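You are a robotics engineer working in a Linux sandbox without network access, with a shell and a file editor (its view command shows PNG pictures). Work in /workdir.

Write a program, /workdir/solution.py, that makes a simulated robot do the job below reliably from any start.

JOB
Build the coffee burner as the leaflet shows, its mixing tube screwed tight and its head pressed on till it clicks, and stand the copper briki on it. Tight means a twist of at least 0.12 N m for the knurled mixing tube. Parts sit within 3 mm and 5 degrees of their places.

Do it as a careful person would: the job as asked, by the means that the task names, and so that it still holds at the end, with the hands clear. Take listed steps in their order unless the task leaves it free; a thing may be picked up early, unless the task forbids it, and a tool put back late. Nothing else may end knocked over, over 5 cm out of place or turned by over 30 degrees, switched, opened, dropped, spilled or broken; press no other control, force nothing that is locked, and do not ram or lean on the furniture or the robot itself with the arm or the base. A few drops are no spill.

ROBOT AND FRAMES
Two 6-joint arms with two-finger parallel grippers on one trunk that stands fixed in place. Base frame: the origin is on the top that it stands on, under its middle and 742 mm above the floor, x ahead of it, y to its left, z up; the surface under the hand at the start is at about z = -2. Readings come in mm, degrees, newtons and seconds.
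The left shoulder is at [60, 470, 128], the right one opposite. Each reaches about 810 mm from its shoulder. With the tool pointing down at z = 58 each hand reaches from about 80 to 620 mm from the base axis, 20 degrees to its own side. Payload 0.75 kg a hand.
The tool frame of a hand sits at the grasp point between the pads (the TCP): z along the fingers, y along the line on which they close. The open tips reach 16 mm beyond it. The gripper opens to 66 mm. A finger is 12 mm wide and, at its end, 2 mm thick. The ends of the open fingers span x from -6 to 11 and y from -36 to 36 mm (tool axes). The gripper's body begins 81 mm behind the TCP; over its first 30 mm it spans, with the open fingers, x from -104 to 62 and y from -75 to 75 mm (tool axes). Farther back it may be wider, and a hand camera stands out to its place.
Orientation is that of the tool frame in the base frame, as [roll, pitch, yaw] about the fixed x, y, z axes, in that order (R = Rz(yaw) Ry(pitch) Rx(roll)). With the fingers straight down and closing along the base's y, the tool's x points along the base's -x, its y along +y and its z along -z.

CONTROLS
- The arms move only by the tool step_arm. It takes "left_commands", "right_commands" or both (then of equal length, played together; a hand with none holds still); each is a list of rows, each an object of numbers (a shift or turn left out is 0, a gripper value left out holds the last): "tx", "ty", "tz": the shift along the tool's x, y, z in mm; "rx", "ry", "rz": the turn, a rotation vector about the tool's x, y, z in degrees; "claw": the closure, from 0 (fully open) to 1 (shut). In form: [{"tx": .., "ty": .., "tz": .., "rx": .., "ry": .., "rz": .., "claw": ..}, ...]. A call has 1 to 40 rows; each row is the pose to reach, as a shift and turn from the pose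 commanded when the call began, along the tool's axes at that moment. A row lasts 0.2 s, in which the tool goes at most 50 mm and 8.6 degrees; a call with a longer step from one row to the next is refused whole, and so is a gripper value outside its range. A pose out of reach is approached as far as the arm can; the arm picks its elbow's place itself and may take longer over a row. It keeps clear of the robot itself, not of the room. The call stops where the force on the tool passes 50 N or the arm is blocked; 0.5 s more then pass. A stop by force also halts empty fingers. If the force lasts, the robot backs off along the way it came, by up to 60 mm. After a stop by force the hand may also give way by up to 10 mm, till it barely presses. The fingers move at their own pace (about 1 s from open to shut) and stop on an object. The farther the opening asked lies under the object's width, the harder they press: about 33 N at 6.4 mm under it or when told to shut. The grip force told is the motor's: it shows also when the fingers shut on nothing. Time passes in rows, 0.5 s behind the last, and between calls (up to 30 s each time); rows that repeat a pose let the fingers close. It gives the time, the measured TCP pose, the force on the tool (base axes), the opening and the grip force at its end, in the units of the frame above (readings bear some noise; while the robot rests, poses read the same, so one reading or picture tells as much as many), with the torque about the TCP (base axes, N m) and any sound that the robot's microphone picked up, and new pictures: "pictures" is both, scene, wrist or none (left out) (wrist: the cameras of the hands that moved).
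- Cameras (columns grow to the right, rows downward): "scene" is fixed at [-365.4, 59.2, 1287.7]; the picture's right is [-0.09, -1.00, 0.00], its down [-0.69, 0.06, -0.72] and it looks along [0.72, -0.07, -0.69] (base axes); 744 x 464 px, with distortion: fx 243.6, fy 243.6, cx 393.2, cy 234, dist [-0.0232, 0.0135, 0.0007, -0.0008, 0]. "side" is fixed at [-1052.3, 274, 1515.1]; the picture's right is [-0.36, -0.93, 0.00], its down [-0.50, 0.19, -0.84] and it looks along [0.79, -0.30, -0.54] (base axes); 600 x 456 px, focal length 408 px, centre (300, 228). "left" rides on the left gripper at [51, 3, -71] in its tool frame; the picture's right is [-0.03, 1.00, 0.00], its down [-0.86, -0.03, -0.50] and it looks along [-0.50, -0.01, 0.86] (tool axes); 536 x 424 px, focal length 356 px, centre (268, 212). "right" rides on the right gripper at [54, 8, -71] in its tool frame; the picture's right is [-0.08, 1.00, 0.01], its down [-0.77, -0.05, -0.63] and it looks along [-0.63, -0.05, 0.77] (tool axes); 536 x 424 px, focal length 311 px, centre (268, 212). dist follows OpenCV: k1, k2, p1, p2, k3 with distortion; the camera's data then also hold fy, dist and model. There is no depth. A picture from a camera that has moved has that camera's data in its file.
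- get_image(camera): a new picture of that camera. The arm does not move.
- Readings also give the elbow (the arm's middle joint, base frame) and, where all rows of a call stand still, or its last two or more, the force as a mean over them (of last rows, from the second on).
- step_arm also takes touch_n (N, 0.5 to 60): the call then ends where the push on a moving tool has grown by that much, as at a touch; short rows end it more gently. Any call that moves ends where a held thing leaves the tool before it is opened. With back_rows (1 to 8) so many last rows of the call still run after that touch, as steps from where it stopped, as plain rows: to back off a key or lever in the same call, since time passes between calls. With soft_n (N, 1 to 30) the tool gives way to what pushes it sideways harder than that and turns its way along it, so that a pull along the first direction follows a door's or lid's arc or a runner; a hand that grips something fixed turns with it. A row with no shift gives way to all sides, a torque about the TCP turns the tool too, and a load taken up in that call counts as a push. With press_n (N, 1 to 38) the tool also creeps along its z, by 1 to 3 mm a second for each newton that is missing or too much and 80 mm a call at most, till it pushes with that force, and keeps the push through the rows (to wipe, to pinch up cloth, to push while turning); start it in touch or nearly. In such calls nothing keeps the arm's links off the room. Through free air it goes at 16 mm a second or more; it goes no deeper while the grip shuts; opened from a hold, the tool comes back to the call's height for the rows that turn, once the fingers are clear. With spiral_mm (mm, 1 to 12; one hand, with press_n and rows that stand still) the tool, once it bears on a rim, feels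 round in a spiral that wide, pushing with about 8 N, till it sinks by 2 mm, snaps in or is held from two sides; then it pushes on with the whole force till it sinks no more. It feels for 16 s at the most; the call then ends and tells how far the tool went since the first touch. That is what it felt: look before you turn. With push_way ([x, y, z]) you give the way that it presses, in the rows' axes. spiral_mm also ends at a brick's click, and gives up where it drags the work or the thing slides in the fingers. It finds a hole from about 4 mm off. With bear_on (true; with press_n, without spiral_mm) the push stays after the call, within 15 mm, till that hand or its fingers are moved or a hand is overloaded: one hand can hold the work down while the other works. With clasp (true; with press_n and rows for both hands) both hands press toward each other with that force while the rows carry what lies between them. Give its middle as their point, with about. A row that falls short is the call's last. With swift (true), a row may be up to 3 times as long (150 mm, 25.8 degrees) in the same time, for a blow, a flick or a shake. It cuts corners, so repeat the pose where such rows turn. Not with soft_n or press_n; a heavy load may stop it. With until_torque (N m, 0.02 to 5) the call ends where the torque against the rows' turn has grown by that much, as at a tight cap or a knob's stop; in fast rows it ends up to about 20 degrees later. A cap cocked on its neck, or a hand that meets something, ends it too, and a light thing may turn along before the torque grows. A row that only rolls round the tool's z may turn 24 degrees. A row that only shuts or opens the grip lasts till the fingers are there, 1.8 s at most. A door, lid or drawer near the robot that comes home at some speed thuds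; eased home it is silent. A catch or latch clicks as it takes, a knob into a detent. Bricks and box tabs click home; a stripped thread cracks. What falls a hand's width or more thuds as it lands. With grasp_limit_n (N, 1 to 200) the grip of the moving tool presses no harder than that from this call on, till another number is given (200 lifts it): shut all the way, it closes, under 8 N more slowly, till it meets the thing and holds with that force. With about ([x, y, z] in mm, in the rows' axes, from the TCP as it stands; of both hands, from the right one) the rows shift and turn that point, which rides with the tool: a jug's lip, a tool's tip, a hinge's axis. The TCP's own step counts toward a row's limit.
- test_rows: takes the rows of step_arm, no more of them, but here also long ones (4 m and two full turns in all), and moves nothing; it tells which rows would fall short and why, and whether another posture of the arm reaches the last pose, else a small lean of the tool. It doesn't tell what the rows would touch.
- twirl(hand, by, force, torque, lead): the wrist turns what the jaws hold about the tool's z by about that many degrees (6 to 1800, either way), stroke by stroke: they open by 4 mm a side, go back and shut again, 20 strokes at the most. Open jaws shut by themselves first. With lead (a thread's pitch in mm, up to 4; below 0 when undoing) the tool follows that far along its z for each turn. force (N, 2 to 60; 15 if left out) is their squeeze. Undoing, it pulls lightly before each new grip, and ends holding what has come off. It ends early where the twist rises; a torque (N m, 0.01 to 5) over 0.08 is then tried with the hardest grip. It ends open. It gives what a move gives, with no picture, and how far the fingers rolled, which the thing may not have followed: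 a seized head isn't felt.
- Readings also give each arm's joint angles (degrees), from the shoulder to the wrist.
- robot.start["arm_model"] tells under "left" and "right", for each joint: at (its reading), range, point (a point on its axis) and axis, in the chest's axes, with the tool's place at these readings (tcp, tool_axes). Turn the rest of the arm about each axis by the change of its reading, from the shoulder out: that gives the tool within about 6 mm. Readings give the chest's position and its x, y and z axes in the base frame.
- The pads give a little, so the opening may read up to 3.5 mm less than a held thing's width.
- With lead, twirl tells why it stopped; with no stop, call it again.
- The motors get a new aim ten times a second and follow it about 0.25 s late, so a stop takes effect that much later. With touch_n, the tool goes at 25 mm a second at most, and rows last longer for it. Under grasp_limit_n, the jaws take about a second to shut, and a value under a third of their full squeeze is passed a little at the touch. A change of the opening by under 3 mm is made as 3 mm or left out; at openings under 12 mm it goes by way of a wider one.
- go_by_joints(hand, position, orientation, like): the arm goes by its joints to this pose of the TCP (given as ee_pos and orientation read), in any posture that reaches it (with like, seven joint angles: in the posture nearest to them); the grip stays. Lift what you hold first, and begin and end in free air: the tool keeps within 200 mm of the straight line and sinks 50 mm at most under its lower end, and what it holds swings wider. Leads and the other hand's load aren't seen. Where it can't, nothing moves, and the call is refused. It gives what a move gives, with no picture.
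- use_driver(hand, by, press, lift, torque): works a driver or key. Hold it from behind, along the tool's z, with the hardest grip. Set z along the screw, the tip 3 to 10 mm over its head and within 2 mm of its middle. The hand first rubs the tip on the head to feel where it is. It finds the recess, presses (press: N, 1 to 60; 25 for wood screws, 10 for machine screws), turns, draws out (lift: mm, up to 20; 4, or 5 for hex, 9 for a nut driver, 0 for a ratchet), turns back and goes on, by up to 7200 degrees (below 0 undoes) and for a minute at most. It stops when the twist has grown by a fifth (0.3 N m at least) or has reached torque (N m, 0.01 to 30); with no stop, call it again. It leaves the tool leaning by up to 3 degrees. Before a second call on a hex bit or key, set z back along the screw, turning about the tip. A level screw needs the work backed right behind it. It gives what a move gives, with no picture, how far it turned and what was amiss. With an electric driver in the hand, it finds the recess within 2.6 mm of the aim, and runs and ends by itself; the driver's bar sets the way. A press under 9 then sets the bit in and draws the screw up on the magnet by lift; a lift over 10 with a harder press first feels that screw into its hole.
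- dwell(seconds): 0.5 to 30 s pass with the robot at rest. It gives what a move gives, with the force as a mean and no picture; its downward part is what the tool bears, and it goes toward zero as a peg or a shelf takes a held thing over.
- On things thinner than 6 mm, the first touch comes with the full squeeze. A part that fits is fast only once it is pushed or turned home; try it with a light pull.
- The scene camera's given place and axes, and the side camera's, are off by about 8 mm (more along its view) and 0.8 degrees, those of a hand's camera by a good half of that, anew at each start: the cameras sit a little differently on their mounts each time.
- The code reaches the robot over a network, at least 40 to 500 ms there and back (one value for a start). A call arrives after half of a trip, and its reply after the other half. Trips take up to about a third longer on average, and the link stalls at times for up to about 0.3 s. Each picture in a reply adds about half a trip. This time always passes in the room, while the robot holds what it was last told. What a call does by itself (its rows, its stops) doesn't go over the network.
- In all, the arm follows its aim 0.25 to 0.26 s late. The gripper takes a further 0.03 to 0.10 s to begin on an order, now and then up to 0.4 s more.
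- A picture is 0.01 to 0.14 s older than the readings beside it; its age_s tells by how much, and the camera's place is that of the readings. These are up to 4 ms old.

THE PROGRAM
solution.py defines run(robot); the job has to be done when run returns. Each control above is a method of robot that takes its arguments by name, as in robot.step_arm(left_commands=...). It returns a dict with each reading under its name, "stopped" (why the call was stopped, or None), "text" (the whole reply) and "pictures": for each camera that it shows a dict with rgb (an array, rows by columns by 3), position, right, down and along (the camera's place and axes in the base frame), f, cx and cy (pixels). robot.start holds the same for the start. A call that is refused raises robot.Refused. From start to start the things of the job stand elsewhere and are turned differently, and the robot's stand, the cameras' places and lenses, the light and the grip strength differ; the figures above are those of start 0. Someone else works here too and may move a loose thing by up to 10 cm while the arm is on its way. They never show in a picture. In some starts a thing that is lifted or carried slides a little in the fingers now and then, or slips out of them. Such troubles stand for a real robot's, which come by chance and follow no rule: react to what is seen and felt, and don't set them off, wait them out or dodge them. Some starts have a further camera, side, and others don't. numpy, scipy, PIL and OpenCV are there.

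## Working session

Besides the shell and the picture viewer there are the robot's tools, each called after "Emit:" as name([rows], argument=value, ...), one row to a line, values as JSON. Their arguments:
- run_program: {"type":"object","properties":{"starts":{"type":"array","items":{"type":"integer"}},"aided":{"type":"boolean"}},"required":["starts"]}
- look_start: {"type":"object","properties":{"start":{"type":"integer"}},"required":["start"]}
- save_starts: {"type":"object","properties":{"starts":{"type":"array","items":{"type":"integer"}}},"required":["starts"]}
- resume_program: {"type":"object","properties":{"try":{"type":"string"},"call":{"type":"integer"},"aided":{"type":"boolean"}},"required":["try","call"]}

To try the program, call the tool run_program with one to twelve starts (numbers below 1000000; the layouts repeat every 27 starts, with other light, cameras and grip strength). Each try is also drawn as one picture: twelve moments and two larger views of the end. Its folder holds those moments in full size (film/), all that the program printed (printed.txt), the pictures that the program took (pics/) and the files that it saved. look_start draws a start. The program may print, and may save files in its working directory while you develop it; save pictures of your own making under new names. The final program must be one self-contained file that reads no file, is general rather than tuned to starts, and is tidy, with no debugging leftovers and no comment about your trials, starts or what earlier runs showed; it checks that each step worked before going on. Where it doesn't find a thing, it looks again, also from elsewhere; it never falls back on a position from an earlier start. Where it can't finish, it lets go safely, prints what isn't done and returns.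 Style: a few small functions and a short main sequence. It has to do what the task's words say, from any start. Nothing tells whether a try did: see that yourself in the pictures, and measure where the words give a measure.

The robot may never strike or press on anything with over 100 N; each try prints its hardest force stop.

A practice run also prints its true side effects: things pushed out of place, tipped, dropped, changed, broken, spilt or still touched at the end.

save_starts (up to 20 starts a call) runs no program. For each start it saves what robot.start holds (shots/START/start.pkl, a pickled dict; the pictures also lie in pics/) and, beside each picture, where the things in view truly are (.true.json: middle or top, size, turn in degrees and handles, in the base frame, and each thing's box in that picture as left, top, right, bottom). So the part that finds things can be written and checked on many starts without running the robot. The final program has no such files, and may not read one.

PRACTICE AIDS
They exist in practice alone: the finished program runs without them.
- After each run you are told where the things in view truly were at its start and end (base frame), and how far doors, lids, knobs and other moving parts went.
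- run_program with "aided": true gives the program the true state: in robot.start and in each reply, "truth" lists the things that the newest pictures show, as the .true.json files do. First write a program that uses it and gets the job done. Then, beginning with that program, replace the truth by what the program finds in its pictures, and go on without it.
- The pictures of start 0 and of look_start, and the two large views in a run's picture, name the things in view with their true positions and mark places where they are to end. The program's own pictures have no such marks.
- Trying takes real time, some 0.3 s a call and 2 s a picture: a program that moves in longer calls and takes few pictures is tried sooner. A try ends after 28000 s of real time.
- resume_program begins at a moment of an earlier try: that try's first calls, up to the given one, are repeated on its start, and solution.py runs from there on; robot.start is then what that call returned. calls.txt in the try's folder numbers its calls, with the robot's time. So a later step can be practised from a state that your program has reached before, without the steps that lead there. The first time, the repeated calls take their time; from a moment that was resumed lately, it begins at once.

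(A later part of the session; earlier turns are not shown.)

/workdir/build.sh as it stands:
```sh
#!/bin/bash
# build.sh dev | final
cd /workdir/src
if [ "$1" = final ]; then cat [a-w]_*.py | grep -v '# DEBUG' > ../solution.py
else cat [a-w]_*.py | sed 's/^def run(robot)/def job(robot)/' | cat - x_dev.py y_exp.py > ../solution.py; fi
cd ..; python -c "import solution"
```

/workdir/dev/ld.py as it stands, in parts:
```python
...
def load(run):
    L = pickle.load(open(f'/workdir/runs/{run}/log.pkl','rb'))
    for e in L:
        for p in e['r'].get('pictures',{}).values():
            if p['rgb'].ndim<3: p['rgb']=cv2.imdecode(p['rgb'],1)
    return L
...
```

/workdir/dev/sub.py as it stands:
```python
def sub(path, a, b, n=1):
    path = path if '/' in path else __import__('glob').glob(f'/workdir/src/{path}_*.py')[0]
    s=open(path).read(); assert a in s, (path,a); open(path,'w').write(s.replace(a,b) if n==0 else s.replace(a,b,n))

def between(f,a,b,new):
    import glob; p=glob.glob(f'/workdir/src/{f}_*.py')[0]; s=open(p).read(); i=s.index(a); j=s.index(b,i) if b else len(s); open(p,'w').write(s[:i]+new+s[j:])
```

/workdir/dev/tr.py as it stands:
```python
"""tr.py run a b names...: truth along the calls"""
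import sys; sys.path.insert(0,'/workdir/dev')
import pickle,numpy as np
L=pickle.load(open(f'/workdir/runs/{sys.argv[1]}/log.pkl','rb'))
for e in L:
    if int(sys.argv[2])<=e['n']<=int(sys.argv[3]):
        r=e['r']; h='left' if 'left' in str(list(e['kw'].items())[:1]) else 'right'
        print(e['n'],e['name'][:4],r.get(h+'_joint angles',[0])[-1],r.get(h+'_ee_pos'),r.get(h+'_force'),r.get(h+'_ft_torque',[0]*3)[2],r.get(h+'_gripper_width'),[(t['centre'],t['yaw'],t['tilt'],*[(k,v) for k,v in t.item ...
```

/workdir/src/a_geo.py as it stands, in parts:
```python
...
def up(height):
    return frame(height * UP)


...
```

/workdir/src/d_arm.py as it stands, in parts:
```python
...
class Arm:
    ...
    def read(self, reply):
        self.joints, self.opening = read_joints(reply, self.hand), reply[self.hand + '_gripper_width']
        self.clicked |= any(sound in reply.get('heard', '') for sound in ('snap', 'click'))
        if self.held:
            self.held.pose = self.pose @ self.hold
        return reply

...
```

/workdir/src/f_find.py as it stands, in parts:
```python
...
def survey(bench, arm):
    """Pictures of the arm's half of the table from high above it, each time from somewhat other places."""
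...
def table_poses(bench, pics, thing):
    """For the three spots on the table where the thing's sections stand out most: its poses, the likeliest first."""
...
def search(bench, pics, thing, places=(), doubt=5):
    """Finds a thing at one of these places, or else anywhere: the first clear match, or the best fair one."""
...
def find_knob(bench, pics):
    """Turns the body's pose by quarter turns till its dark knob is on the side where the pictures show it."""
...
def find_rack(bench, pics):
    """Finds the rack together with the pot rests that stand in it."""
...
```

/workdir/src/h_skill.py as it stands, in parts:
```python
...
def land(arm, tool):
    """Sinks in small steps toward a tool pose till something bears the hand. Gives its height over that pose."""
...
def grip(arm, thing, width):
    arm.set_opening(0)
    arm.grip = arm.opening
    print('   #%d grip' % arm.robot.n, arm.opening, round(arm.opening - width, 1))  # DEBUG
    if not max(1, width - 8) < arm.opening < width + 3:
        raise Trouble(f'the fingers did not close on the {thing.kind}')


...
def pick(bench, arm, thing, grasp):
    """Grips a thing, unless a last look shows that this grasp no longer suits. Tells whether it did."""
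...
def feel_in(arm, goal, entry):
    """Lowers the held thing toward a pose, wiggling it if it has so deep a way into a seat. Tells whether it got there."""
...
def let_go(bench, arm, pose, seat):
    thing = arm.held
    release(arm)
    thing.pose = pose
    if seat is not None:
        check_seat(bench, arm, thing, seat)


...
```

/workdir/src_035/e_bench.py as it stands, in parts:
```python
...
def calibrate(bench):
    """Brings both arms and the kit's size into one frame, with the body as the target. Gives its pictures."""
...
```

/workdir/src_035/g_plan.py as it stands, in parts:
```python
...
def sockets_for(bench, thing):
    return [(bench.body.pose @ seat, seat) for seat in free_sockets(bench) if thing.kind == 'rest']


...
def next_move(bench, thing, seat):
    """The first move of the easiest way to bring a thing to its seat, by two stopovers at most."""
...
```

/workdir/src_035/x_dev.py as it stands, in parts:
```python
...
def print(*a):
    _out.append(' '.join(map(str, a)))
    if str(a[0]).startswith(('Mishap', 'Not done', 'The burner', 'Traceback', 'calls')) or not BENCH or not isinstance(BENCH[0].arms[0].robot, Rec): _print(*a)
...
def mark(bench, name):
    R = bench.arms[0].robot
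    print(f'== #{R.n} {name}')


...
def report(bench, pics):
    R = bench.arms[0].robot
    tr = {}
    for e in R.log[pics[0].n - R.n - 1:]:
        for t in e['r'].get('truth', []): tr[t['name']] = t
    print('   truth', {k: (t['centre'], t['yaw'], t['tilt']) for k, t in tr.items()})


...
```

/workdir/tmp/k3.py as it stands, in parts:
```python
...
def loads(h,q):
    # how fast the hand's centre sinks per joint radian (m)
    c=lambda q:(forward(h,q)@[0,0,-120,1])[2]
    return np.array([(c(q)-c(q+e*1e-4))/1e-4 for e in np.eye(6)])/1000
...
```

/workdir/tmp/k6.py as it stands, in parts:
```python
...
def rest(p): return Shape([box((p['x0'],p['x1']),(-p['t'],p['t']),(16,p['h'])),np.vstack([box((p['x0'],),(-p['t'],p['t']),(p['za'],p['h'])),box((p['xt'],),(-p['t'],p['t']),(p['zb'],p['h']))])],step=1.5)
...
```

```bash
cd /workdir; sed -n '/== #615/,/== #657/p' runs/038_start243/out.txt | cut -c1-170; python dev/tr.py 038_start243 636 657 "copper briki" | cut -c1-200
```

```text
== #615 briki nudge 0.4 right
   #618 look briki 0.63 [-0.83 -0.24  0.2 ] [-0.02  0.11 -0.26] 0.62
   #623 down [-0.28  0.24 -0.6   0.08 -0.04 -0.37]
   #624 grip 50.4 -2.0
   #626 over [-0.02 -0.26  3.18] [-0.2  -0.12 -0.16]
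   sunk 0
      #627 land 0.5 [0.44 0.77]
      #628 land 0.8 [0.22 1.41]
   #635 look body 0.9 [-0.82 -0.49  0.02] [-0.03 -0.03 -0.18] 1
   #635 look briki 0.77 [-3.28  3.73  0.61] [-0.01  0.08 -3.86] 0.94
   seat briki [-3.24  3.76  0.59  0.02  0.08 -3.86]
== #635 briki nudge 0.4 right
   #639 look briki 0.63 [-0.51  0.18  0.09] [0.08 0.14 0.01] 0.63
   #643 down [ 0.44  0.11  0.21  0.05  0.22 -0.07]
   #644 grip 50.0 -2.4
   #649 over [-0.49 -0.43  2.94] [ 0.01  0.19 -0.06]
   sunk 0
      #650 land 0.8 [-1.2   0.19]
      #651 land 0.6 [-1.34  0.49]
   #657 look body 0.95 [0.41 0.67 0.34] [-0.02 -0.02  0.17] 1
   #657 look briki 0.69 [-6.5   2.46  0.77] [ 0.16 -0.19 -5.84] 0.93
   seat briki [-6.47  2.55  0.73  0.19 -0.18 -5.84]
== #657 briki nudge 0.5 right
636 step -160.1 [168.3, -132.0, 288.0] [1.1, 5.4, 3.2] -0.06 66.1 [([202.0, -99.0, 201.0], -3.0, 1)]
637 step -17.3 [166.6, -107.2, 273.9] [-0.8, -5.0, -3.1] 0.08 66.1 [([202.0, -99.0, 201.0], -3.0, 1)]
638 step 11.6 [166.9, -101.5, 270.4] [-0.7, -5.6, -3.1] 0.05 66.1 [([202.0, -99.0, 201.0], -3.0, 1)]
639 get_ 0 None None 0 None [([202.0, -99.0, 201.0], -3.0, 1)]
640 step 11.3 [168.4, -101.7, 265.0] [2.5, 6.1, 3.0] -0.05 66.1 [([202.0, -99.0, 201.0], -3.0, 1)]
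641 step 11.4 [168.2, -101.4, 243.3] [1.5, 6.1, 3.1] 0.05 66.1 [([202.0, -99.0, 201.0], -3.0, 1)]
642 step 11.5 [168.0, -101.6, 228.8] [2.1, 5.1, 1.8] 0.05 66.1 [([202.0, -99.0, 201.0], -3.0, 1)]
643 step 11.7 [168.6, -102.1, 225.3] [1.2, 5.3, 2.5] -0.01 66.1 [([202.0, -99.0, 201.0], -3.0, 1)]
644 step 11.7 [168.4, -102.1, 224.0] [1.9, 4.0, -0.2] -0.02 50.0 [([200.0, -101.0, 199.0], -8.0, 6)]
645 step 6.4 [170.8, -106.0, 225.4] [0.8, 5.9, 0.4] -0.07 50.0 [([203.0, -102.0, 200.0], -4.0, 7)]
646 step 6.5 [171.0, -106.0, 225.5] [1.7, 2.4, -1.9] 0.09 50.0 [([203.0, -102.0, 200.0], -4.0, 7)]
647 step 6.5 [170.9, -106.5, 225.4] [0.2, 1.0, -3.5] 0.02 50.0 [([203.0, -103.0, 200.0], -4.0, 7)]
648 step 6.6 [172.2, -106.0, 226.1] [1.9, 3.6, -0.9] 0.04 50.0 [([204.0, -102.0, 201.0], -4.0, 6)]
649 step 6.6 [170.8, -106.4, 226.1] [-0.2, -1.2, 0.5] 0.0 50.0 [([203.0, -103.0, 201.0], -4.0, 6)]
650 step 6.6 [170.6, -105.3, 224.2] [-2.2, -5.2, 0.4] 0.01 49.7 [([203.0, -102.0, 199.0], -4.0, 7)]
651 step 6.6 [170.7, -105.0, 224.2] [-1.0, -4.1, 1.6] 0.03 49.7 [([203.0, -101.0, 199.0], -4.0, 7)]
652 step 6.6 [170.7, -105.2, 224.3] [0.1, 0.1, 1.2] 0.03 49.7 [([202.0, -102.0, 199.0], -4.0, 7)]
653 step 6.6 [169.7, -104.9, 224.1] [-0.7, -1.0, -1.2] -0.05 65.8 [([199.0, -102.0, 201.0], -5.0, 1)]
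654 step 6.7 [169.7, -104.5, 263.7] [-0.8, -5.3, -3.4] -0.02 65.8 [([199.0, -102.0, 201.0], -5.0, 1)]
655 step 6.7 [169.7, -104.5, 263.7] [-1.9, -5.4, -3.3] 0.0 65.8 [([199.0, -102.0, 201.0], -5.0, 1)]
656 step -95.8 [168.7, -120.6, 277.9] [0.1, 1.7, 2.4] -0.09 65.8 [([199.0, -102.0, 201.0], -5.0, 1)]
657 get_ 0 None None 0 None [([199.0, -102.0, 201.0], -5.0, 1)]
```

```bash
cd /workdir; cat > dev/brk.py <<'E'
import pickle,glob,re,sys,numpy as np
sys.path.insert(0,'/workdir')
for r in sorted(glob.glob('runs/'+sys.argv[1])):
    try: L=pickle.load(open(r+'/log.pkl','rb'))
    except: continue
    ST=pickle.load(open(r+'/states.pkl','rb'))
    tr={e['n']:t for e in L for t in e['r'].get('truth',[]) if t['name']=='copper briki'}
    s=open(r+'/out.txt').read()
    if 'briki cost' not in s: continue
    s=s[s.index('briki cost'):]; o=[]
    for m in list(re.finditer(r'#(\d+) grip.*?seat briki \[(.*?)\]',s,re.S))[:5]:
        n=int(m[1]); st=pickle.loads(ST[n]); a=[a for a in st['arms'] if a['held'] is not None]
        if not a: continue
        G=np.linalg.inv(a[0]['hold']); e=np.array(m[2].split(),float)
        o.append('lean%3.0f side%4.0f tilt %s/%s err %.1f,%.1f,%.0f'%(np.degrees(np.arcsin(G[2,0])),np.degrees(np.arctan2(G[1,1],G[0,1])),tr.get(n,{}).get('tilt'),tr.get(n+2,{}).get('tilt'),e[0],e[1],e[5]))
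    print(r[-3:],' | '.join(o))
E
python dev/brk.py '03[3-8]*'
```

```text
224 lean 12 side 158 tilt 0/5 err 1.9,-0.8,0 | lean-12 side  45 tilt 0/0 err 1.0,-0.5,0
225 lean-41 side -45 tilt 0/0 err 0.2,-2.1,-0 | lean-12 side  22 tilt 1/0 err 0.9,-2.4,-1 | lean-12 side  23 tilt 0/0 err 0.3,-0.5,-1
226 lean-25 side -22 tilt 0/1 err 0.8,0.8,0
227 lean-25 side-158 tilt 0/0 err -0.8,0.3,0
231 lean 25 side -90 tilt 0/8 err -0.2,0.8,0
232 lean-12 side  67 tilt 1/1 err -0.6,-1.0,-7 | lean-12 side  90 tilt 2/2 err -1.0,0.5,-0
233 lean-25 side 113 tilt 0/22 err -0.2,0.5,0
235 lean 49 side-135 tilt 0/0 err 2.7,-0.4,1 | lean-12 side -90 tilt 1/1 err -1.8,0.0,-0 | lean-12 side -90 tilt 0/0 err -0.5,-0.1,-0
237 lean-12 side-112 tilt 1/1 err -0.7,-1.4,0 | lean-12 side  90 tilt 0/0 err -0.0,-1.4,-0
238 lean-12 side -68 tilt 0/0 err 1.7,0.2,-0 | lean-12 side 135 tilt 2/2 err 0.9,2.5,-0 | lean-12 side 135 tilt 1/1 err -0.9,-0.3,1
239 lean-12 side -90 tilt 0/2 err 0.6,-0.7,1
240 lean-12 side -90 tilt 0/1 err -0.8,2.5,-0 | lean-12 side 113 tilt 0/0 err -0.3,0.5,-1
241 lean 12 side 135 tilt 0/15 err -1.2,0.4,0
243 lean 12 side  67 tilt 4/4 err -1.1,2.0,0 | lean-12 side 158 tilt 5/5 err -3.2,3.8,-4 | lean-12 side 158 tilt 6/7 err -6.5,2.5,-6 | lean-12 side 157 tilt 5/6 err -5.4,2.2,-3 | lean-12 side 157 tilt 4/5 err -5.2,1.8,-3
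244 lean 12 side-158 tilt 0/1 err 0.6,-0.8,1
245 lean-25 side -45 tilt 0/8 err -2.0,-0.3,0 | lean-12 side 157 tilt 0/0 err 0.2,-1.0,-0
246 lean 25 side 135 tilt 0/15 err -0.4,0.1,0
247 lean 25 side  90 tilt 0/0 err -1.9,0.2,-0 | lean-12 side  90 tilt 0/1 err 0.8,-1.0,-0
248 lean 13 side-157 tilt 0/2 err 0.6,-0.8,2
249 lean 12 side-157 tilt 0/10 err 0.4,1.4,-0 | lean -0 side 158 tilt 0/0 err 0.7,0.4,1
```

```bash
cd /workdir; sed -n '/== #576/,/== #615/p' runs/038_start243/out.txt | cut -c1-170; python dev/tr.py 038_start243 582 590 "copper briki" | cut -c1-200; grep '^cal' runs/038_start243/out.txt; python - <<'E'
import pickle,glob
for r in sorted(glob.glob('runs/038*')):
    L=pickle.load(open(r+'/log.pkl','rb'))
    print(r[-3:],[max(e['r'].get(h+'_grip_force',0) for e in L) for h in ('left','right')])
E
python dev/ms.py 038_243:589,639,657
```

```text
== #576 briki cost 0.9 right lean 12 w 52.4 to [169.79 -98.6  156.15]
   #579 look briki 0.85 [-0.25  0.57  0.58] [-0.04  0.12  0.08] 1
   #583 down [-0.11  0.39 -0.46  0.14  0.04 -0.21]
   #584 grip 49.3 -3.1
   #587 in hand briki 0.58 [-1.17 -0.27  1.74] [-0.22  2.08 -7.04]
   #589 look body 0.74 [-1.05  0.06 -0.09] [-0.02  0.06  0.06] 0.65
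   #589 in hand briki 0.66 [-1.76  1.18  0.75] [ 1.02  1.71 -0.19]
   #607 over [-0.17 -0.59  3.17] [-0.39 -0.11  0.02]
   sunk 0
      #608 land 1.2 [-0.63  0.22]
      #609 land 1.2 [-0.69  0.26]
   #615 look body 0.94 [ 1.34 -0.47  0.29] [0.01 0.01 0.08] 1
   #615 look briki 0.66 [-1.08  2.04  0.66] [-0.11 -0.06  0.15] 1
   seat briki [-1.06  2.05  0.65 -0.11 -0.06  0.14]
== #615 briki nudge 0.4 right
582 step 13.1 [205.4, -275.1, 70.1] [0.1, 0.4, 2.1] 0.06 66.1 [([219.0, -239.0, 41.0], 60.0, 0)]
583 step 13.2 [205.1, -275.3, 65.8] [0.1, 0.8, 1.7] 0.06 66.1 [([219.0, -239.0, 41.0], 60.0, 0)]
584 step 13.4 [205.1, -275.9, 64.3] [1.7, 1.4, 0.3] 0.05 49.3 [([223.0, -242.0, 41.0], 53.0, 4)]
585 step 14.0 [204.8, -277.1, 110.1] [-0.4, -0.8, -5.8] 0.05 49.3 [([223.0, -243.0, 86.0], 53.0, 4)]
586 step 90.2 [172.9, -107.1, 247.9] [-1.7, -5.6, -3.9] 0.04 49.3 [([204.0, -103.0, 225.0], -6.0, 4)]
587 get_ 0 None None 0 None [([204.0, -103.0, 225.0], -6.0, 4)]
588 step 91.9 [219.2, 10.9, 196.9] [3.9, 11.4, 2.4] -0.07 49.3 [([251.0, 14.0, 174.0], -6.0, 4)]
589 get_ 0 None None 0 None [([251.0, 14.0, 174.0], -6.0, 4)]
590 step 85.1 [171.8, -106.6, 245.6] [3.5, 6.9, 1.5] -0.08 49.3 [([204.0, -98.0, 225.0], 1.0, 1)]
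cal [[-0.1, 0.3, 0.7, 2.1, -0.9, 1.6, 0.3, -0.2, 0.0], [0.4, 0.5, -0.1, 0.2, -1.8, -0.8, -0.2, 0.1, -0.0]] 1.007 [173.4 -99.6  -3.9] [2.8 2.2 2.9 1.2 3.  2.9 2.8 2.5 3.2 2.8 2.2 2.8 4.8 2.8 2.3 2.8]
calls 1350 cpu 109
242 [0.3, 0.2]
243 [33.6, 33.9]
244 [31.8, 31.7]
245 [33.9, 33.8]
246 [32.0, 32.8]
247 [33.9, 34.0]
248 [32.8, 32.7]
249 [31.8, 31.6]
```

View /workdir/tmp/a.png

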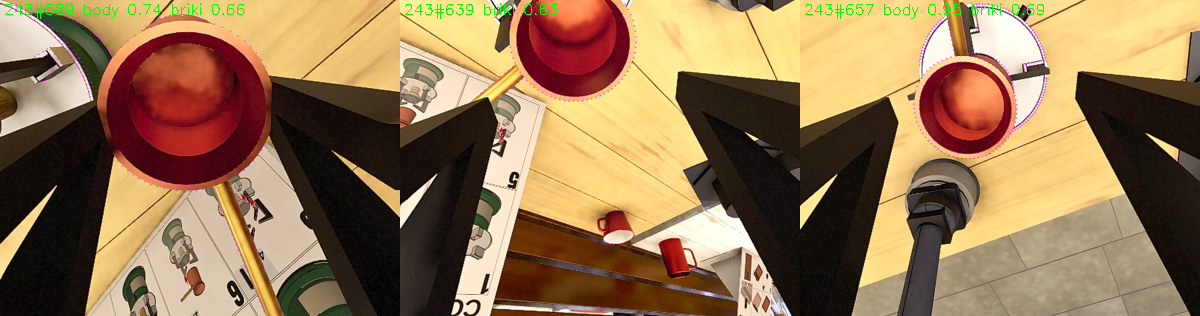

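```bash
cd /workdir; cat > dev/brk2.py <<'E'
import pickle,glob,re,sys,numpy as np
rows=[]
for r in sorted(glob.glob('runs/'+sys.argv[1])):
    try: L=pickle.load(open(r+'/log.pkl','rb')); ST=pickle.load(open(r+'/states.pkl','rb')); s=open(r+'/out.txt').read()
    except: continue
    tr={e['n']:t for e in L for t in e['r'].get('truth',[]) if t['name']=='copper briki'}
    if 'briki cost' not in s: continue
    s=s[s.index('briki cost'):]
    for m in list(re.finditer(r'#(\d+) grip (\S+)',s))[:4]:
        n=int(m[1]); st=pickle.loads(ST[n]); a=[a for a in st['arms'] if a['held'] is not None]
        if not a or n not in tr or n-1 not in tr: continue
        G=np.linalg.inv(a[0]['hold']); sd=abs(np.degrees(np.arctan2(G[1,1],G[0,1]))); sd=min(sd,180-sd)
        rows.append((round(sd/2.5)*2.5,round(np.degrees(np.arcsin(G[2,0]))),r[-3:],round(float(m[2])/st['size'],1),tr[n]['yaw']-tr[n-1]['yaw'],tr[n]['tilt']-tr[n-1]['tilt']))
import itertools
for k,g in itertools.groupby(sorted(rows),lambda r:r[0]): print(k,'; '.join('%d %s w%.1f y%d t%d'%x[1:] for x in g))
E
python dev/brk2.py '0[23]*'
```

```text
22.5 -25 226 w50.0 y-1 t0; -25 227 w51.2 y0 t0; -25 rt6 w50.4 y-1 t0; -12 202 w50.9 y0 t0; -12 225 w50.8 y-1 t1; -12 225 w51.0 y-1 t0; -12 243 w49.6 y-5 t5; -12 243 w50.0 y-3 t4; -12 243 w50.0 y-3 t4; -12 245 w51.8 y0 t0; 0 212 w51.0 y0 t0; 0 212 w51.7 y0 t0; 0 249 w51.4 y1 t0; 12 224 w51.6 y0 t0; 12 244 w51.6 y0 t0; 12 249 w51.4 y0 t0; 13 248 w51.7 y-2 t0
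45.0 -41 225 w51.0 y0 t0; -25 200 w50.8 y0 t0; -25 245 w51.1 y0 t0; -12 224 w50.3 y0 t0; -12 238 w50.7 y0 t1; -12 238 w50.8 y0 t0; 0 rt8 w50.0 y-1 t0; 11 210 w50.3 y0 t0; 12 210 w50.0 y0 t0; 12 212 w51.0 y-1 t0; 12 241 w50.3 y0 t0; 25 246 w51.1 y0 t0; 49 235 w51.1 y0 t0
67.5 -41 202 w51.8 y0 t0; -25 233 w51.3 y0 t0; -12 210 w51.9 y0 t0; -12 232 w49.4 y-6 t1; -12 237 w49.8 y-2 t1; -12 238 w52.2 y0 t0; -12 240 w50.4 y0 t0; -12 rt1 w50.2 y0 t0; 12 243 w48.9 y-7 t4
90.0 -12 208 w51.3 y0 t0; -12 210 w51.1 y0 t0; -12 212 w51.7 y0 t0; -12 232 w50.8 y0 t1; -12 235 w51.2 y0 t0; -12 235 w51.4 y0 t0; -12 237 w51.5 y0 t0; -12 239 w52.1 y0 t0; -12 240 w51.9 y1 t0; -12 247 w51.7 y0 t0; -12 rt1 w50.2 y-1 t1; 25 203 w52.1 y0 t0; 25 206 w51.8 y0 t0; 25 231 w51.8 y0 t0; 25 247 w52.1 y0 t0; 41 208 w50.8 y0 t2
```

```bash
cd /workdir; python - <<'E'
import sys; sys.path.insert(0,'dev')
from sub import sub
sub('h', """        if move.cost < np.inf and pick(bench, move.arm, briki, move.grasp):
""", """        shallow = move.grasp._replace(pose=up(5) @ move.grasp.pose)
        if move.cost < np.inf and pick(bench, move.arm, briki, shallow):
""")
E
cat > src/y_exp.py <<'E'
RESUME = ('038_start243', 615)
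MAX_MISHAPS = 18
INJECT = {}
def experiment(bench):
    briki, seat = bench.briki, up(158.9 * bench.size)
    for k in range(5):
        shift = inv(briki.seat) @ seat
        move = next_move(bench, briki, seat)
        mark(bench, f'briki cost nudge {move.cost:.1f} {move.arm.hand}')
        shallow = move.grasp._replace(pose=up([5,5,3,3,0][k]) @ move.grasp.pose)
        if move.cost < np.inf and pick(bench, move.arm, briki, shallow):
            feel_in(move.arm, briki.taken_from @ shift, 0)
            let_go(bench, move.arm, briki.taken_from @ shift, seat)
E
./build.sh
```

```text
(no output)
```

Emit:
resume_program(try="038_start243", call=615, aided=true)

```text
start 243: the program ran to its end; ended at 1099 s after 0 calls; force stops 0; side effects: none; picture: runs/039_start243/film.png
truly, at the start (base frame, mm): burner body middle [170.0, -102.0, 54.0], turned 7.0 degrees; flame cap middle [162.0, 67.0, 4.0], turned 47.0 degrees; pot rest middle [236.0, -480.0, 37.0], turned -16.0 degrees; pot rest middle [246.0, -445.0, 37.0], turned -16.0 degrees; pot rest middle [256.0, -410.0, 37.0], turned -16.0 degrees; pot rest middle [266.0, -375.0, 37.0], turned -16.0 degrees; copper briki middle [219.0, -239.0, 41.0], turned 60.0 degrees; knurled mixing tube middle [29.0, 266.0, 9.0], turned -158.0 degrees; burner head middle [66.0, 114.0, 5.0], turned 100.0 degrees; cappuccino cup middle [392.0, 437.0, 30.0], turned -64.0 degrees; pot rest rack middle [265.0, -431.0, 8.0], turned -16.0 degrees; wine jug middle [318.0, 773.0, 53.0], turned -26.0 degrees; leaflet middle [476.0, -108.0, 131.0], turned -64.0 degrees
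truly, at the end (base frame, mm): burner body middle [165.0, -101.0, 54.0], turned 1.0 degrees; flame cap middle [166.0, -100.0, 138.0], turned 49.0 degrees; pot rest middle [130.0, -100.0, 124.0], turned -179.0 degrees; pot rest middle [200.0, -99.0, 124.0], turned 1.0 degrees; pot rest middle [165.0, -66.0, 124.0], turned 91.0 degrees; pot rest middle [165.0, -136.0, 124.0], turned -89.0 degrees; copper briki middle [205.0, -98.0, 201.0], turned 1.0 degrees; knurled mixing tube middle [165.0, -101.0, 110.0], turned -138.0 degrees; burner head middle [165.0, -101.0, 130.0], turned 89.0 degrees; cappuccino cup middle [392.0, 437.0, 30.0], turned -64.0 degrees; leaflet middle [476.0, -108.0, 131.0], turned -64.0 degrees; wine jug middle [318.0, 773.0, 53.0], turned -26.0 degrees; pot rest rack middle [264.0, -432.0, 8.0], turned -16.0 degrees
    _assert_stacked_square(a)
    ~~~~~~~~~~~~~~~~~~~~~~^^^
    raise LinAlgError('%d-dimensional array given. Array must be '
            'at least two-dimensional' % a.ndim)
numpy.linalg.LinAlgError: 0-dimensional array given. Array must be at least two-dimensional

calls 615 cpu 0
```

```bash
cd /workdir; sed -i 's/^    for k in range(5):/    briki.seat = inv(bench.body.pose) @ briki.pose\n    for k in range(5):/' src/y_exp.py; ./build.sh
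```

```text
(no output)
```

Emit:
resume_program(try="038_start243", call=615, aided=true)

```text
start 243: the program ran to its end; ended at 1296 s after 122 calls; force stops 0; side effects: none; picture: runs/040_start243/film.png
truly, at the start (base frame, mm): burner body middle [170.0, -102.0, 54.0], turned 7.0 degrees; flame cap middle [162.0, 67.0, 4.0], turned 47.0 degrees; pot rest middle [236.0, -480.0, 37.0], turned -16.0 degrees; pot rest middle [246.0, -445.0, 37.0], turned -16.0 degrees; pot rest middle [256.0, -410.0, 37.0], turned -16.0 degrees; pot rest middle [266.0, -375.0, 37.0], turned -16.0 degrees; copper briki middle [219.0, -239.0, 41.0], turned 60.0 degrees; knurled mixing tube middle [29.0, 266.0, 9.0], turned -158.0 degrees; burner head middle [66.0, 114.0, 5.0], turned 100.0 degrees; cappuccino cup middle [392.0, 437.0, 30.0], turned -64.0 degrees; pot rest rack middle [265.0, -431.0, 8.0], turned -16.0 degrees; wine jug middle [318.0, 773.0, 53.0], turned -26.0 degrees; leaflet middle [476.0, -108.0, 131.0], turned -64.0 degrees
truly, at the end (base frame, mm): burner body middle [166.0, -101.0, 54.0], turned 1.0 degrees; pot rest middle [131.0, -101.0, 124.0], turned -179.0 degrees; pot rest middle [200.0, -99.0, 124.0], turned 1.0 degrees; pot rest middle [165.0, -66.0, 124.0], turned 91.0 degrees; pot rest middle [166.0, -135.0, 124.0], turned -89.0 degrees; copper briki middle [201.0, -97.0, 201.0], turned -1.0 degrees; knurled mixing tube middle [166.0, -101.0, 110.0], turned -138.0 degrees; burner head middle [166.0, -101.0, 130.0], turned 89.0 degrees; cappuccino cup middle [392.0, 437.0, 30.0], turned -64.0 degrees; leaflet middle [476.0, -108.0, 131.0], turned -64.0 degrees; wine jug middle [318.0, 773.0, 53.0],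 turned -26.0 degrees
calls 737 cpu 5
```

```bash
cd /workdir; python dev/brk.py '040*' | tr '|' '\n'; grep -e grip -e 'look briki' runs/040_start243/out.txt
```

```text
243 lean-12 side 158 tilt 1/0 err 1.3,1.5,-0 
 lean-12 side 157 tilt 0/0 err -0.7,1.6,1 
 lean-12 side 157 tilt 0/0 err 0.5,1.8,0 
 lean-12 side 158 tilt 0/0 err 1.9,2.1,-0 
 lean-12 side 158 tilt 4/4 err -4.9,4.9,-2
   #618 look briki 0.65 [-0.82  0.09 -0.06] [-0.03  0.07 -0.21] 0.62
   #623 grip 52.8 0.4
   #635 look briki 0.72 [1.31 1.47 0.33] [-0.08  0.03 -0.32] 0.96
   #638 look briki 0.64 [-0.52  0.22  0.46] [ 0.01 -0.03  0.04] 0.63
   #644 grip 52.8 0.4
   #664 look briki 0.72 [-0.71  1.55  0.23] [-0.03  0.14  0.57] 1
   #667 look briki 0.64 [-0.16 -0.28  0.62] [ 0.05 -0.04  0.16] 0.63
   #672 grip 52.8 0.4
   #685 look briki 0.67 [0.52 1.84 0.53] [-0.12  0.02  0.44] 0.88
   #688 look briki 0.67 [ 0.39 -0.48 -0.04] [ 0.04 -0.01  0.01] 0.62
   #694 grip 52.8 0.4
   #706 look briki 0.8 [1.86 2.18 0.43] [ 0.13 -0.1  -0.44] 0.91
   #709 look briki 0.65 [-1.04 -0.32  0.01] [ 0.   -0.03  0.17] 0.62
   #714 grip 50.4 -2.0
   #737 look briki 0.76 [-4.98  4.8   0.13] [ 0.49  0.18 -1.69] 0.95
```

```bash
cd /workdir; cat > dev/brk3.py <<'E'
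import glob,re,sys,numpy as np
np.set_printoptions(precision=1,suppress=True)
A=[]
for r in sorted(sum([glob.glob('runs/'+g) for g in sys.argv[1:]],[])):
    try: s=open(r+'/out.txt').read()
    except: continue
    if r.endswith('038_start243'): continue
    for part in s.split('== #')[1:]:
        if 'briki' not in part.split('\n')[0] or 'seat briki' not in part: continue
        v=lambda x:np.array(x.split(),float)
        over=v(re.findall(r'over \[(.*?)\]',part)[-1]); land=[v(x) for x in re.findall(r'land \S+ \[(.*?)\]',part)]
        e=v(re.findall(r'look briki \S+ \[(.*?)\]',part)[-1])
        print(r[-3:],'N' if 'nudge' in part[:30] else 'C',over[:2],*land,'->',e[:2]); A.append((('nudge' in part[:30]),*land[-1],*e[:2]))
A=np.array(A)
for k in (0,1):
    B=A[A[:,0]==k]; print(k,'rms err',np.sqrt((B[:,3:]**2).sum(1).mean()).round(2),'less drift',np.sqrt(((B[:,3:]-B[:,1:3])**2).sum(1).mean()).round(2))
E
python dev/brk3.py '03[5-8]*' '040*'
```

```text
224 C [-0.2 -0.3] [0.3 1.2] [0.5 1.6] -> [0.6 2. ]
224 N [-0.1  0.1] [-0.3  0.5] [-0.1  0.8] -> [0.4 1.1]
225 C [0.1 0.1] [ 0.1 -0.5] [ 0.6 -1.1] -> [ 1.1 -1.8]
225 N [0.2 0.3] [ 0.5 -0.2] [ 0.6 -0.3] -> [ 1.9 -1.7]
225 N [-0.4  0.2] [-0.5  0.5] [-0.5  0.3] -> [ 0.5 -0.3]
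226 C [ 0.3 -0.2] [-0.1 -0.8] [-0.1 -0.8] -> [-1.1  0. ]
227 C [ 0.2 -0.2] [ 0.2 -0.2] [0.3 0.1] -> [-0.8 -0.1]
231 C [0.2 0.1] [0.3 1.3] [0.7 1.7] -> [-0.7  0.5]
232 C [-0.1  0.1] [-0.4 -0.1] [-0.8  0.2] -> [-1.2  0. ]
232 N [0.1 0.2] [ 1.  -0.8] [ 1.5 -1.4] -> [-0.1  1.1]
233 C [-0.4  0. ] [-1.1 -0.4] [-1.1  0.2] -> [-0.4  0.3]
235 C [-0.2  0.2] [-0.2  0.9] [0.3 1.1] -> [-0.4  2.7]
235 N [-0.1 -0.2] [0.2 0.1] [ 0.3 -0.3] -> [ 0.5 -1.7]
235 N [-0.5  0.2] [-0.9 -0.5] [-0.9 -0.5] -> [ 0.2 -0.4]
237 C [-0.2  0.1] [-0.6 -0.3] [-0.7 -0.8] -> [-1.4  0.5]
237 N [ 0.1 -0.1] [-0.2 -0.5] [-0.3 -1.2] -> [-1.4 -0.2]
238 C [-0.4 -0.1] [0.9 0.6] [0.9 0.7] -> [-0.7 -1.6]
238 N [ 0.2 -0.3] [ 0.8 -1.9] [ 0.8 -1.9] -> [ 1.6 -2.2]
238 N [0.3 0.2] [-0.  -0.3] [ 0.1 -0.8] -> [0.2 0.9]
239 C [-0.3 -0.2] [-0.1  0.4] [-0.1  0.4] -> [-0.8 -0.5]
240 C [-0.1 -0.3] [-0.2 -0.2] [ 0.1 -0.2] -> [2.6 0.3]
240 N [-0.4  0.6] [-0.4  0.3] [-0.4  0.3] -> [0.5 0.2]
241 C [0.4 0.3] [ 0.2 -0.1] [ 0.2 -0.1] -> [ 1.2 -0.4]
244 C [0.1 0.2] [0.2 0.3] [0.4 0.3] -> [0.7 0.7]
245 C [-0.1 -0.3] [-0.5  0.1] [-0.6  0.7] -> [1.5 1.3]
245 N [-0.3  0.3] [-0.3  0.1] [-0.2 -0.2] -> [-0.7  0.7]
246 C [0.  0.1] [0.2 0.3] [0.2 0.3] -> [ 0.3 -0.1]
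247 C [-0.8 -0.7] [ 0.1 -0.3] [ 0.1 -0.2] -> [-0.7  1.8]
247 N [ 0.2 -0. ] [ 1.1 -0.5] [ 1.3 -0.9] -> [-0.5 -1.2]
248 C [0.4 0.2] [0.4 0.4] [0.6 0.9] -> [-0.9  0.4]
249 C [ 0.5 -0.4] [ 0.4 -0.4] [ 0.4 -0.4] -> [ 0.4 -1.4]
249 N [-0.2  0.3] [-0.1  0.1] [-0.1  0.1] -> [-0.4 -0.7]
243 N [-0.2  0. ] [0.6 0.4] [0.6 0.4] -> [1.3 1.5]
243 N [-0.2  0.4] [-1.   1.2] [-1.   1.2] -> [-0.7  1.6]
243 N [-0.   0.4] [0.  1.3] [0.1 1.4] -> [0.5 1.8]
243 N [-0.4 -0.3] [0.5 0.7] [0.5 0.8] -> [1.9 2.2]
243 N [-0.2 -0.4] [-1.1  1.2] [-1.2  1.7] -> [-5.   4.8]
0 rms err 1.57 less drift 1.51
1 rms err 2.27 less drift 1.82
```

```bash
cd /workdir; python - <<'E'
import sys; sys.path.insert(0,'dev')
from sub import sub, between
sub('h', """        shallow = move.grasp._replace(pose=up(5) @ move.grasp.pose)
""", """        shallow = move.grasp._replace(pose=up(4) @ move.grasp.pose)  # on the flat of the pads, the rim stays level
""")
sub('h', "for tolerance in (1.3, 1.5, 1.8, 2.1, 2.4):", "for tolerance in np.linspace(1.3, 2.2, 7):")
sub('f', '''    """A thing is sought first near where it was last known to be, or else between the arms."""
''', '''    """A part is sought first near where it was last known to be, or else between the arms; the leaflet, ahead."""
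    if thing.kind == 'leaflet':
        return points[..., 0] > 100
''')
between('f', 'def find_lost', 'def get_bearings', '''def find_leaflet(bench, pics):
    bench.leaflet.pose = next(table_poses(bench, pics, bench.leaflet))[0]


def find_lost(bench):
    """Searches the table for all that is not known to be in its place."""
    bench.rack.lost |= any(rest.lost for rest in bench.rests) and any(rest.slot is not None for rest in bench.rests)
    missing = [thing for thing in bench.kit if thing.lost]
    if not missing:
        return
    pics = bench.overview or [pic for arm in bench.arms for pic in survey(bench, arm)]
    bench.overview = []
    find_leaflet(bench, pics)
    try:
        for thing in missing:
            if thing is bench.rack:
                find_rack(bench, pics)
            else:
                search(bench, pics, thing, [thing.pose, thing.taken_from, *[T for T, _ in sockets_for(bench, thing)]])
            if thing is bench.body:
                find_knob(bench, pics)
    except Trouble:
        for thing in missing:  # the one that is not found may have been taken for another
            thing.lost = True
        raise
    report(bench, pics)  # DEBUG


''')
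sub('f', """    bench.leaflet.pose = next(table_poses(bench, pics, bench.leaflet))[0]
    find_knob(bench, pics + calibrate(bench))
    bench.leaflet.pose = next(table_poses(bench, pics, bench.leaflet))[0]
""", """    find_leaflet(bench, pics)
    find_knob(bench, pics + calibrate(bench))
""")
E
cat > src/y_exp.py <<'E'
RESUME = None
MAX_MISHAPS = 18
INJECT = {}
E
./build.sh; cat dev/det2.py; cat dev/off.py
```

```text
"""det2.py glob: offline rerun of the first search"""
import sys,glob,time; sys.path.insert(0,'/workdir/dev')
from det import *
S.print=lambda *a:S._out.append(' '.join(map(str,a))); S.report=lambda *a:0
for run in sorted(sum([glob.glob(f'/workdir/runs/{g}') for g in sys.argv[1:]],[])):
    run=run.split('/')[-1]; b,P,tr=setup(run); t0=time.time(); S._out.clear(); out=[]
    for t in b.kit: t.lost=False
    try:
        search(b,P[:16],b.body,doubt=18); b.leaflet.pose=next(table_poses(b,P[:16],b.leaflet))[0]
        for rest,y in zip(b.rests,(-54,-18,18,54)): rest.slot=b.size*np.array([0,y,5])
        for t in b.kit: t.lost=t.pose is None and t.slot is None
        b.overview=P[:16]; find_lost(b)
    except Trouble as e: out.append(str(e))
    for t in b.kit[:6]+[b.leaflet]:
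        if t.pose is None or tr[t.kind] is None: continue
        m=t.shape.pieces[0].mean(0) if t.kind!='tube' else 20*UP; sc=[l.split()[2] for l in S._out if l.split()[:2]==['search',t.kind]]
        yaw=np.degrees(unframe(t.pose@inv(tr[t.kind]))[5]) if t.kind in('briki','rack','leaflet') else 0
        out.append('%s %s d%.0f'%(t.kind[:2],'/'.join(sc),norm(apply(t.pose,m)-apply(tr[t.kind],m)))+(' y%.0f'%yaw if abs(yaw)>3 else ''))
    print(run[-3:],' | '.join(out),'%.0fs'%(time.time()-t0),flush=True)
import sys; sys.path.insert(0,'/workdir/dev')
from ld import *
from solution import *
import solution as S
from builtins import print
class Fake:
    Refused=RuntimeError
    def __init__(s): s.start=pickle.load(open('/workdir/shots/0/start.pkl','rb')); s.fits=[]; s.n=0
def ck(run,n): return restore(Fake(),pickle.load(open(f'/workdir/runs/{run}/ck_{n}.pkl','rb'))[1])
def pics_of(run,bench,lo=0,hi=1e9):
    L=load(run); out=[]
    for i,e in enumerate(L):
        if 'left_ee_pos' in e['r']:
            for a in bench.arms: a.held=None; a.read(e['r'])
        for a in bench.arms:
            n=e.get('n',i)
            if i and a.hand in e['r']['pictures'] and lo<=n<=hi:
                p=Picture(a,e['r']['pictures'][a.hand]); p.mask_fingers(); p.n=n; p.tag=e.get('tag'); p.truth=e['r'].get('truth'); out.append(p)
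    return out
def fresh(run):
    f=Fake(); f.start=load(run)[0]['r']; return Bench(f)
```

```bash
cd /workdir; timeout 550 python dev/det2.py '038_start24[2-5]'
```

```text
242 bo 0.67 d6 | br 0.81 d1 | ca 0.85 d8 | he 0.78 d7 | ra 0.86 d4 | tu 0.71 d7 | le  d7 37s
243 bo 0.71 d4 | br 0.95 d6 | ca 0.98 d3 | he 0.8 d4 | ra 0.82 d7 | tu 0.7 d3 | le  d14 34s
244 bo 0.56 d7 | br 0.93 d7 | ca 0.98 d5 | he 0.73 d6 | ra 0.78 d7 | tu 0.72 d3 | le  d13 39s
245 bo 0.7 d3 | br 0.82 d3 | ca 0.93 d5 | he 0.85 d4 | ra 0.84 d3 | tu 0.82 d5 | le  d15 40s
```

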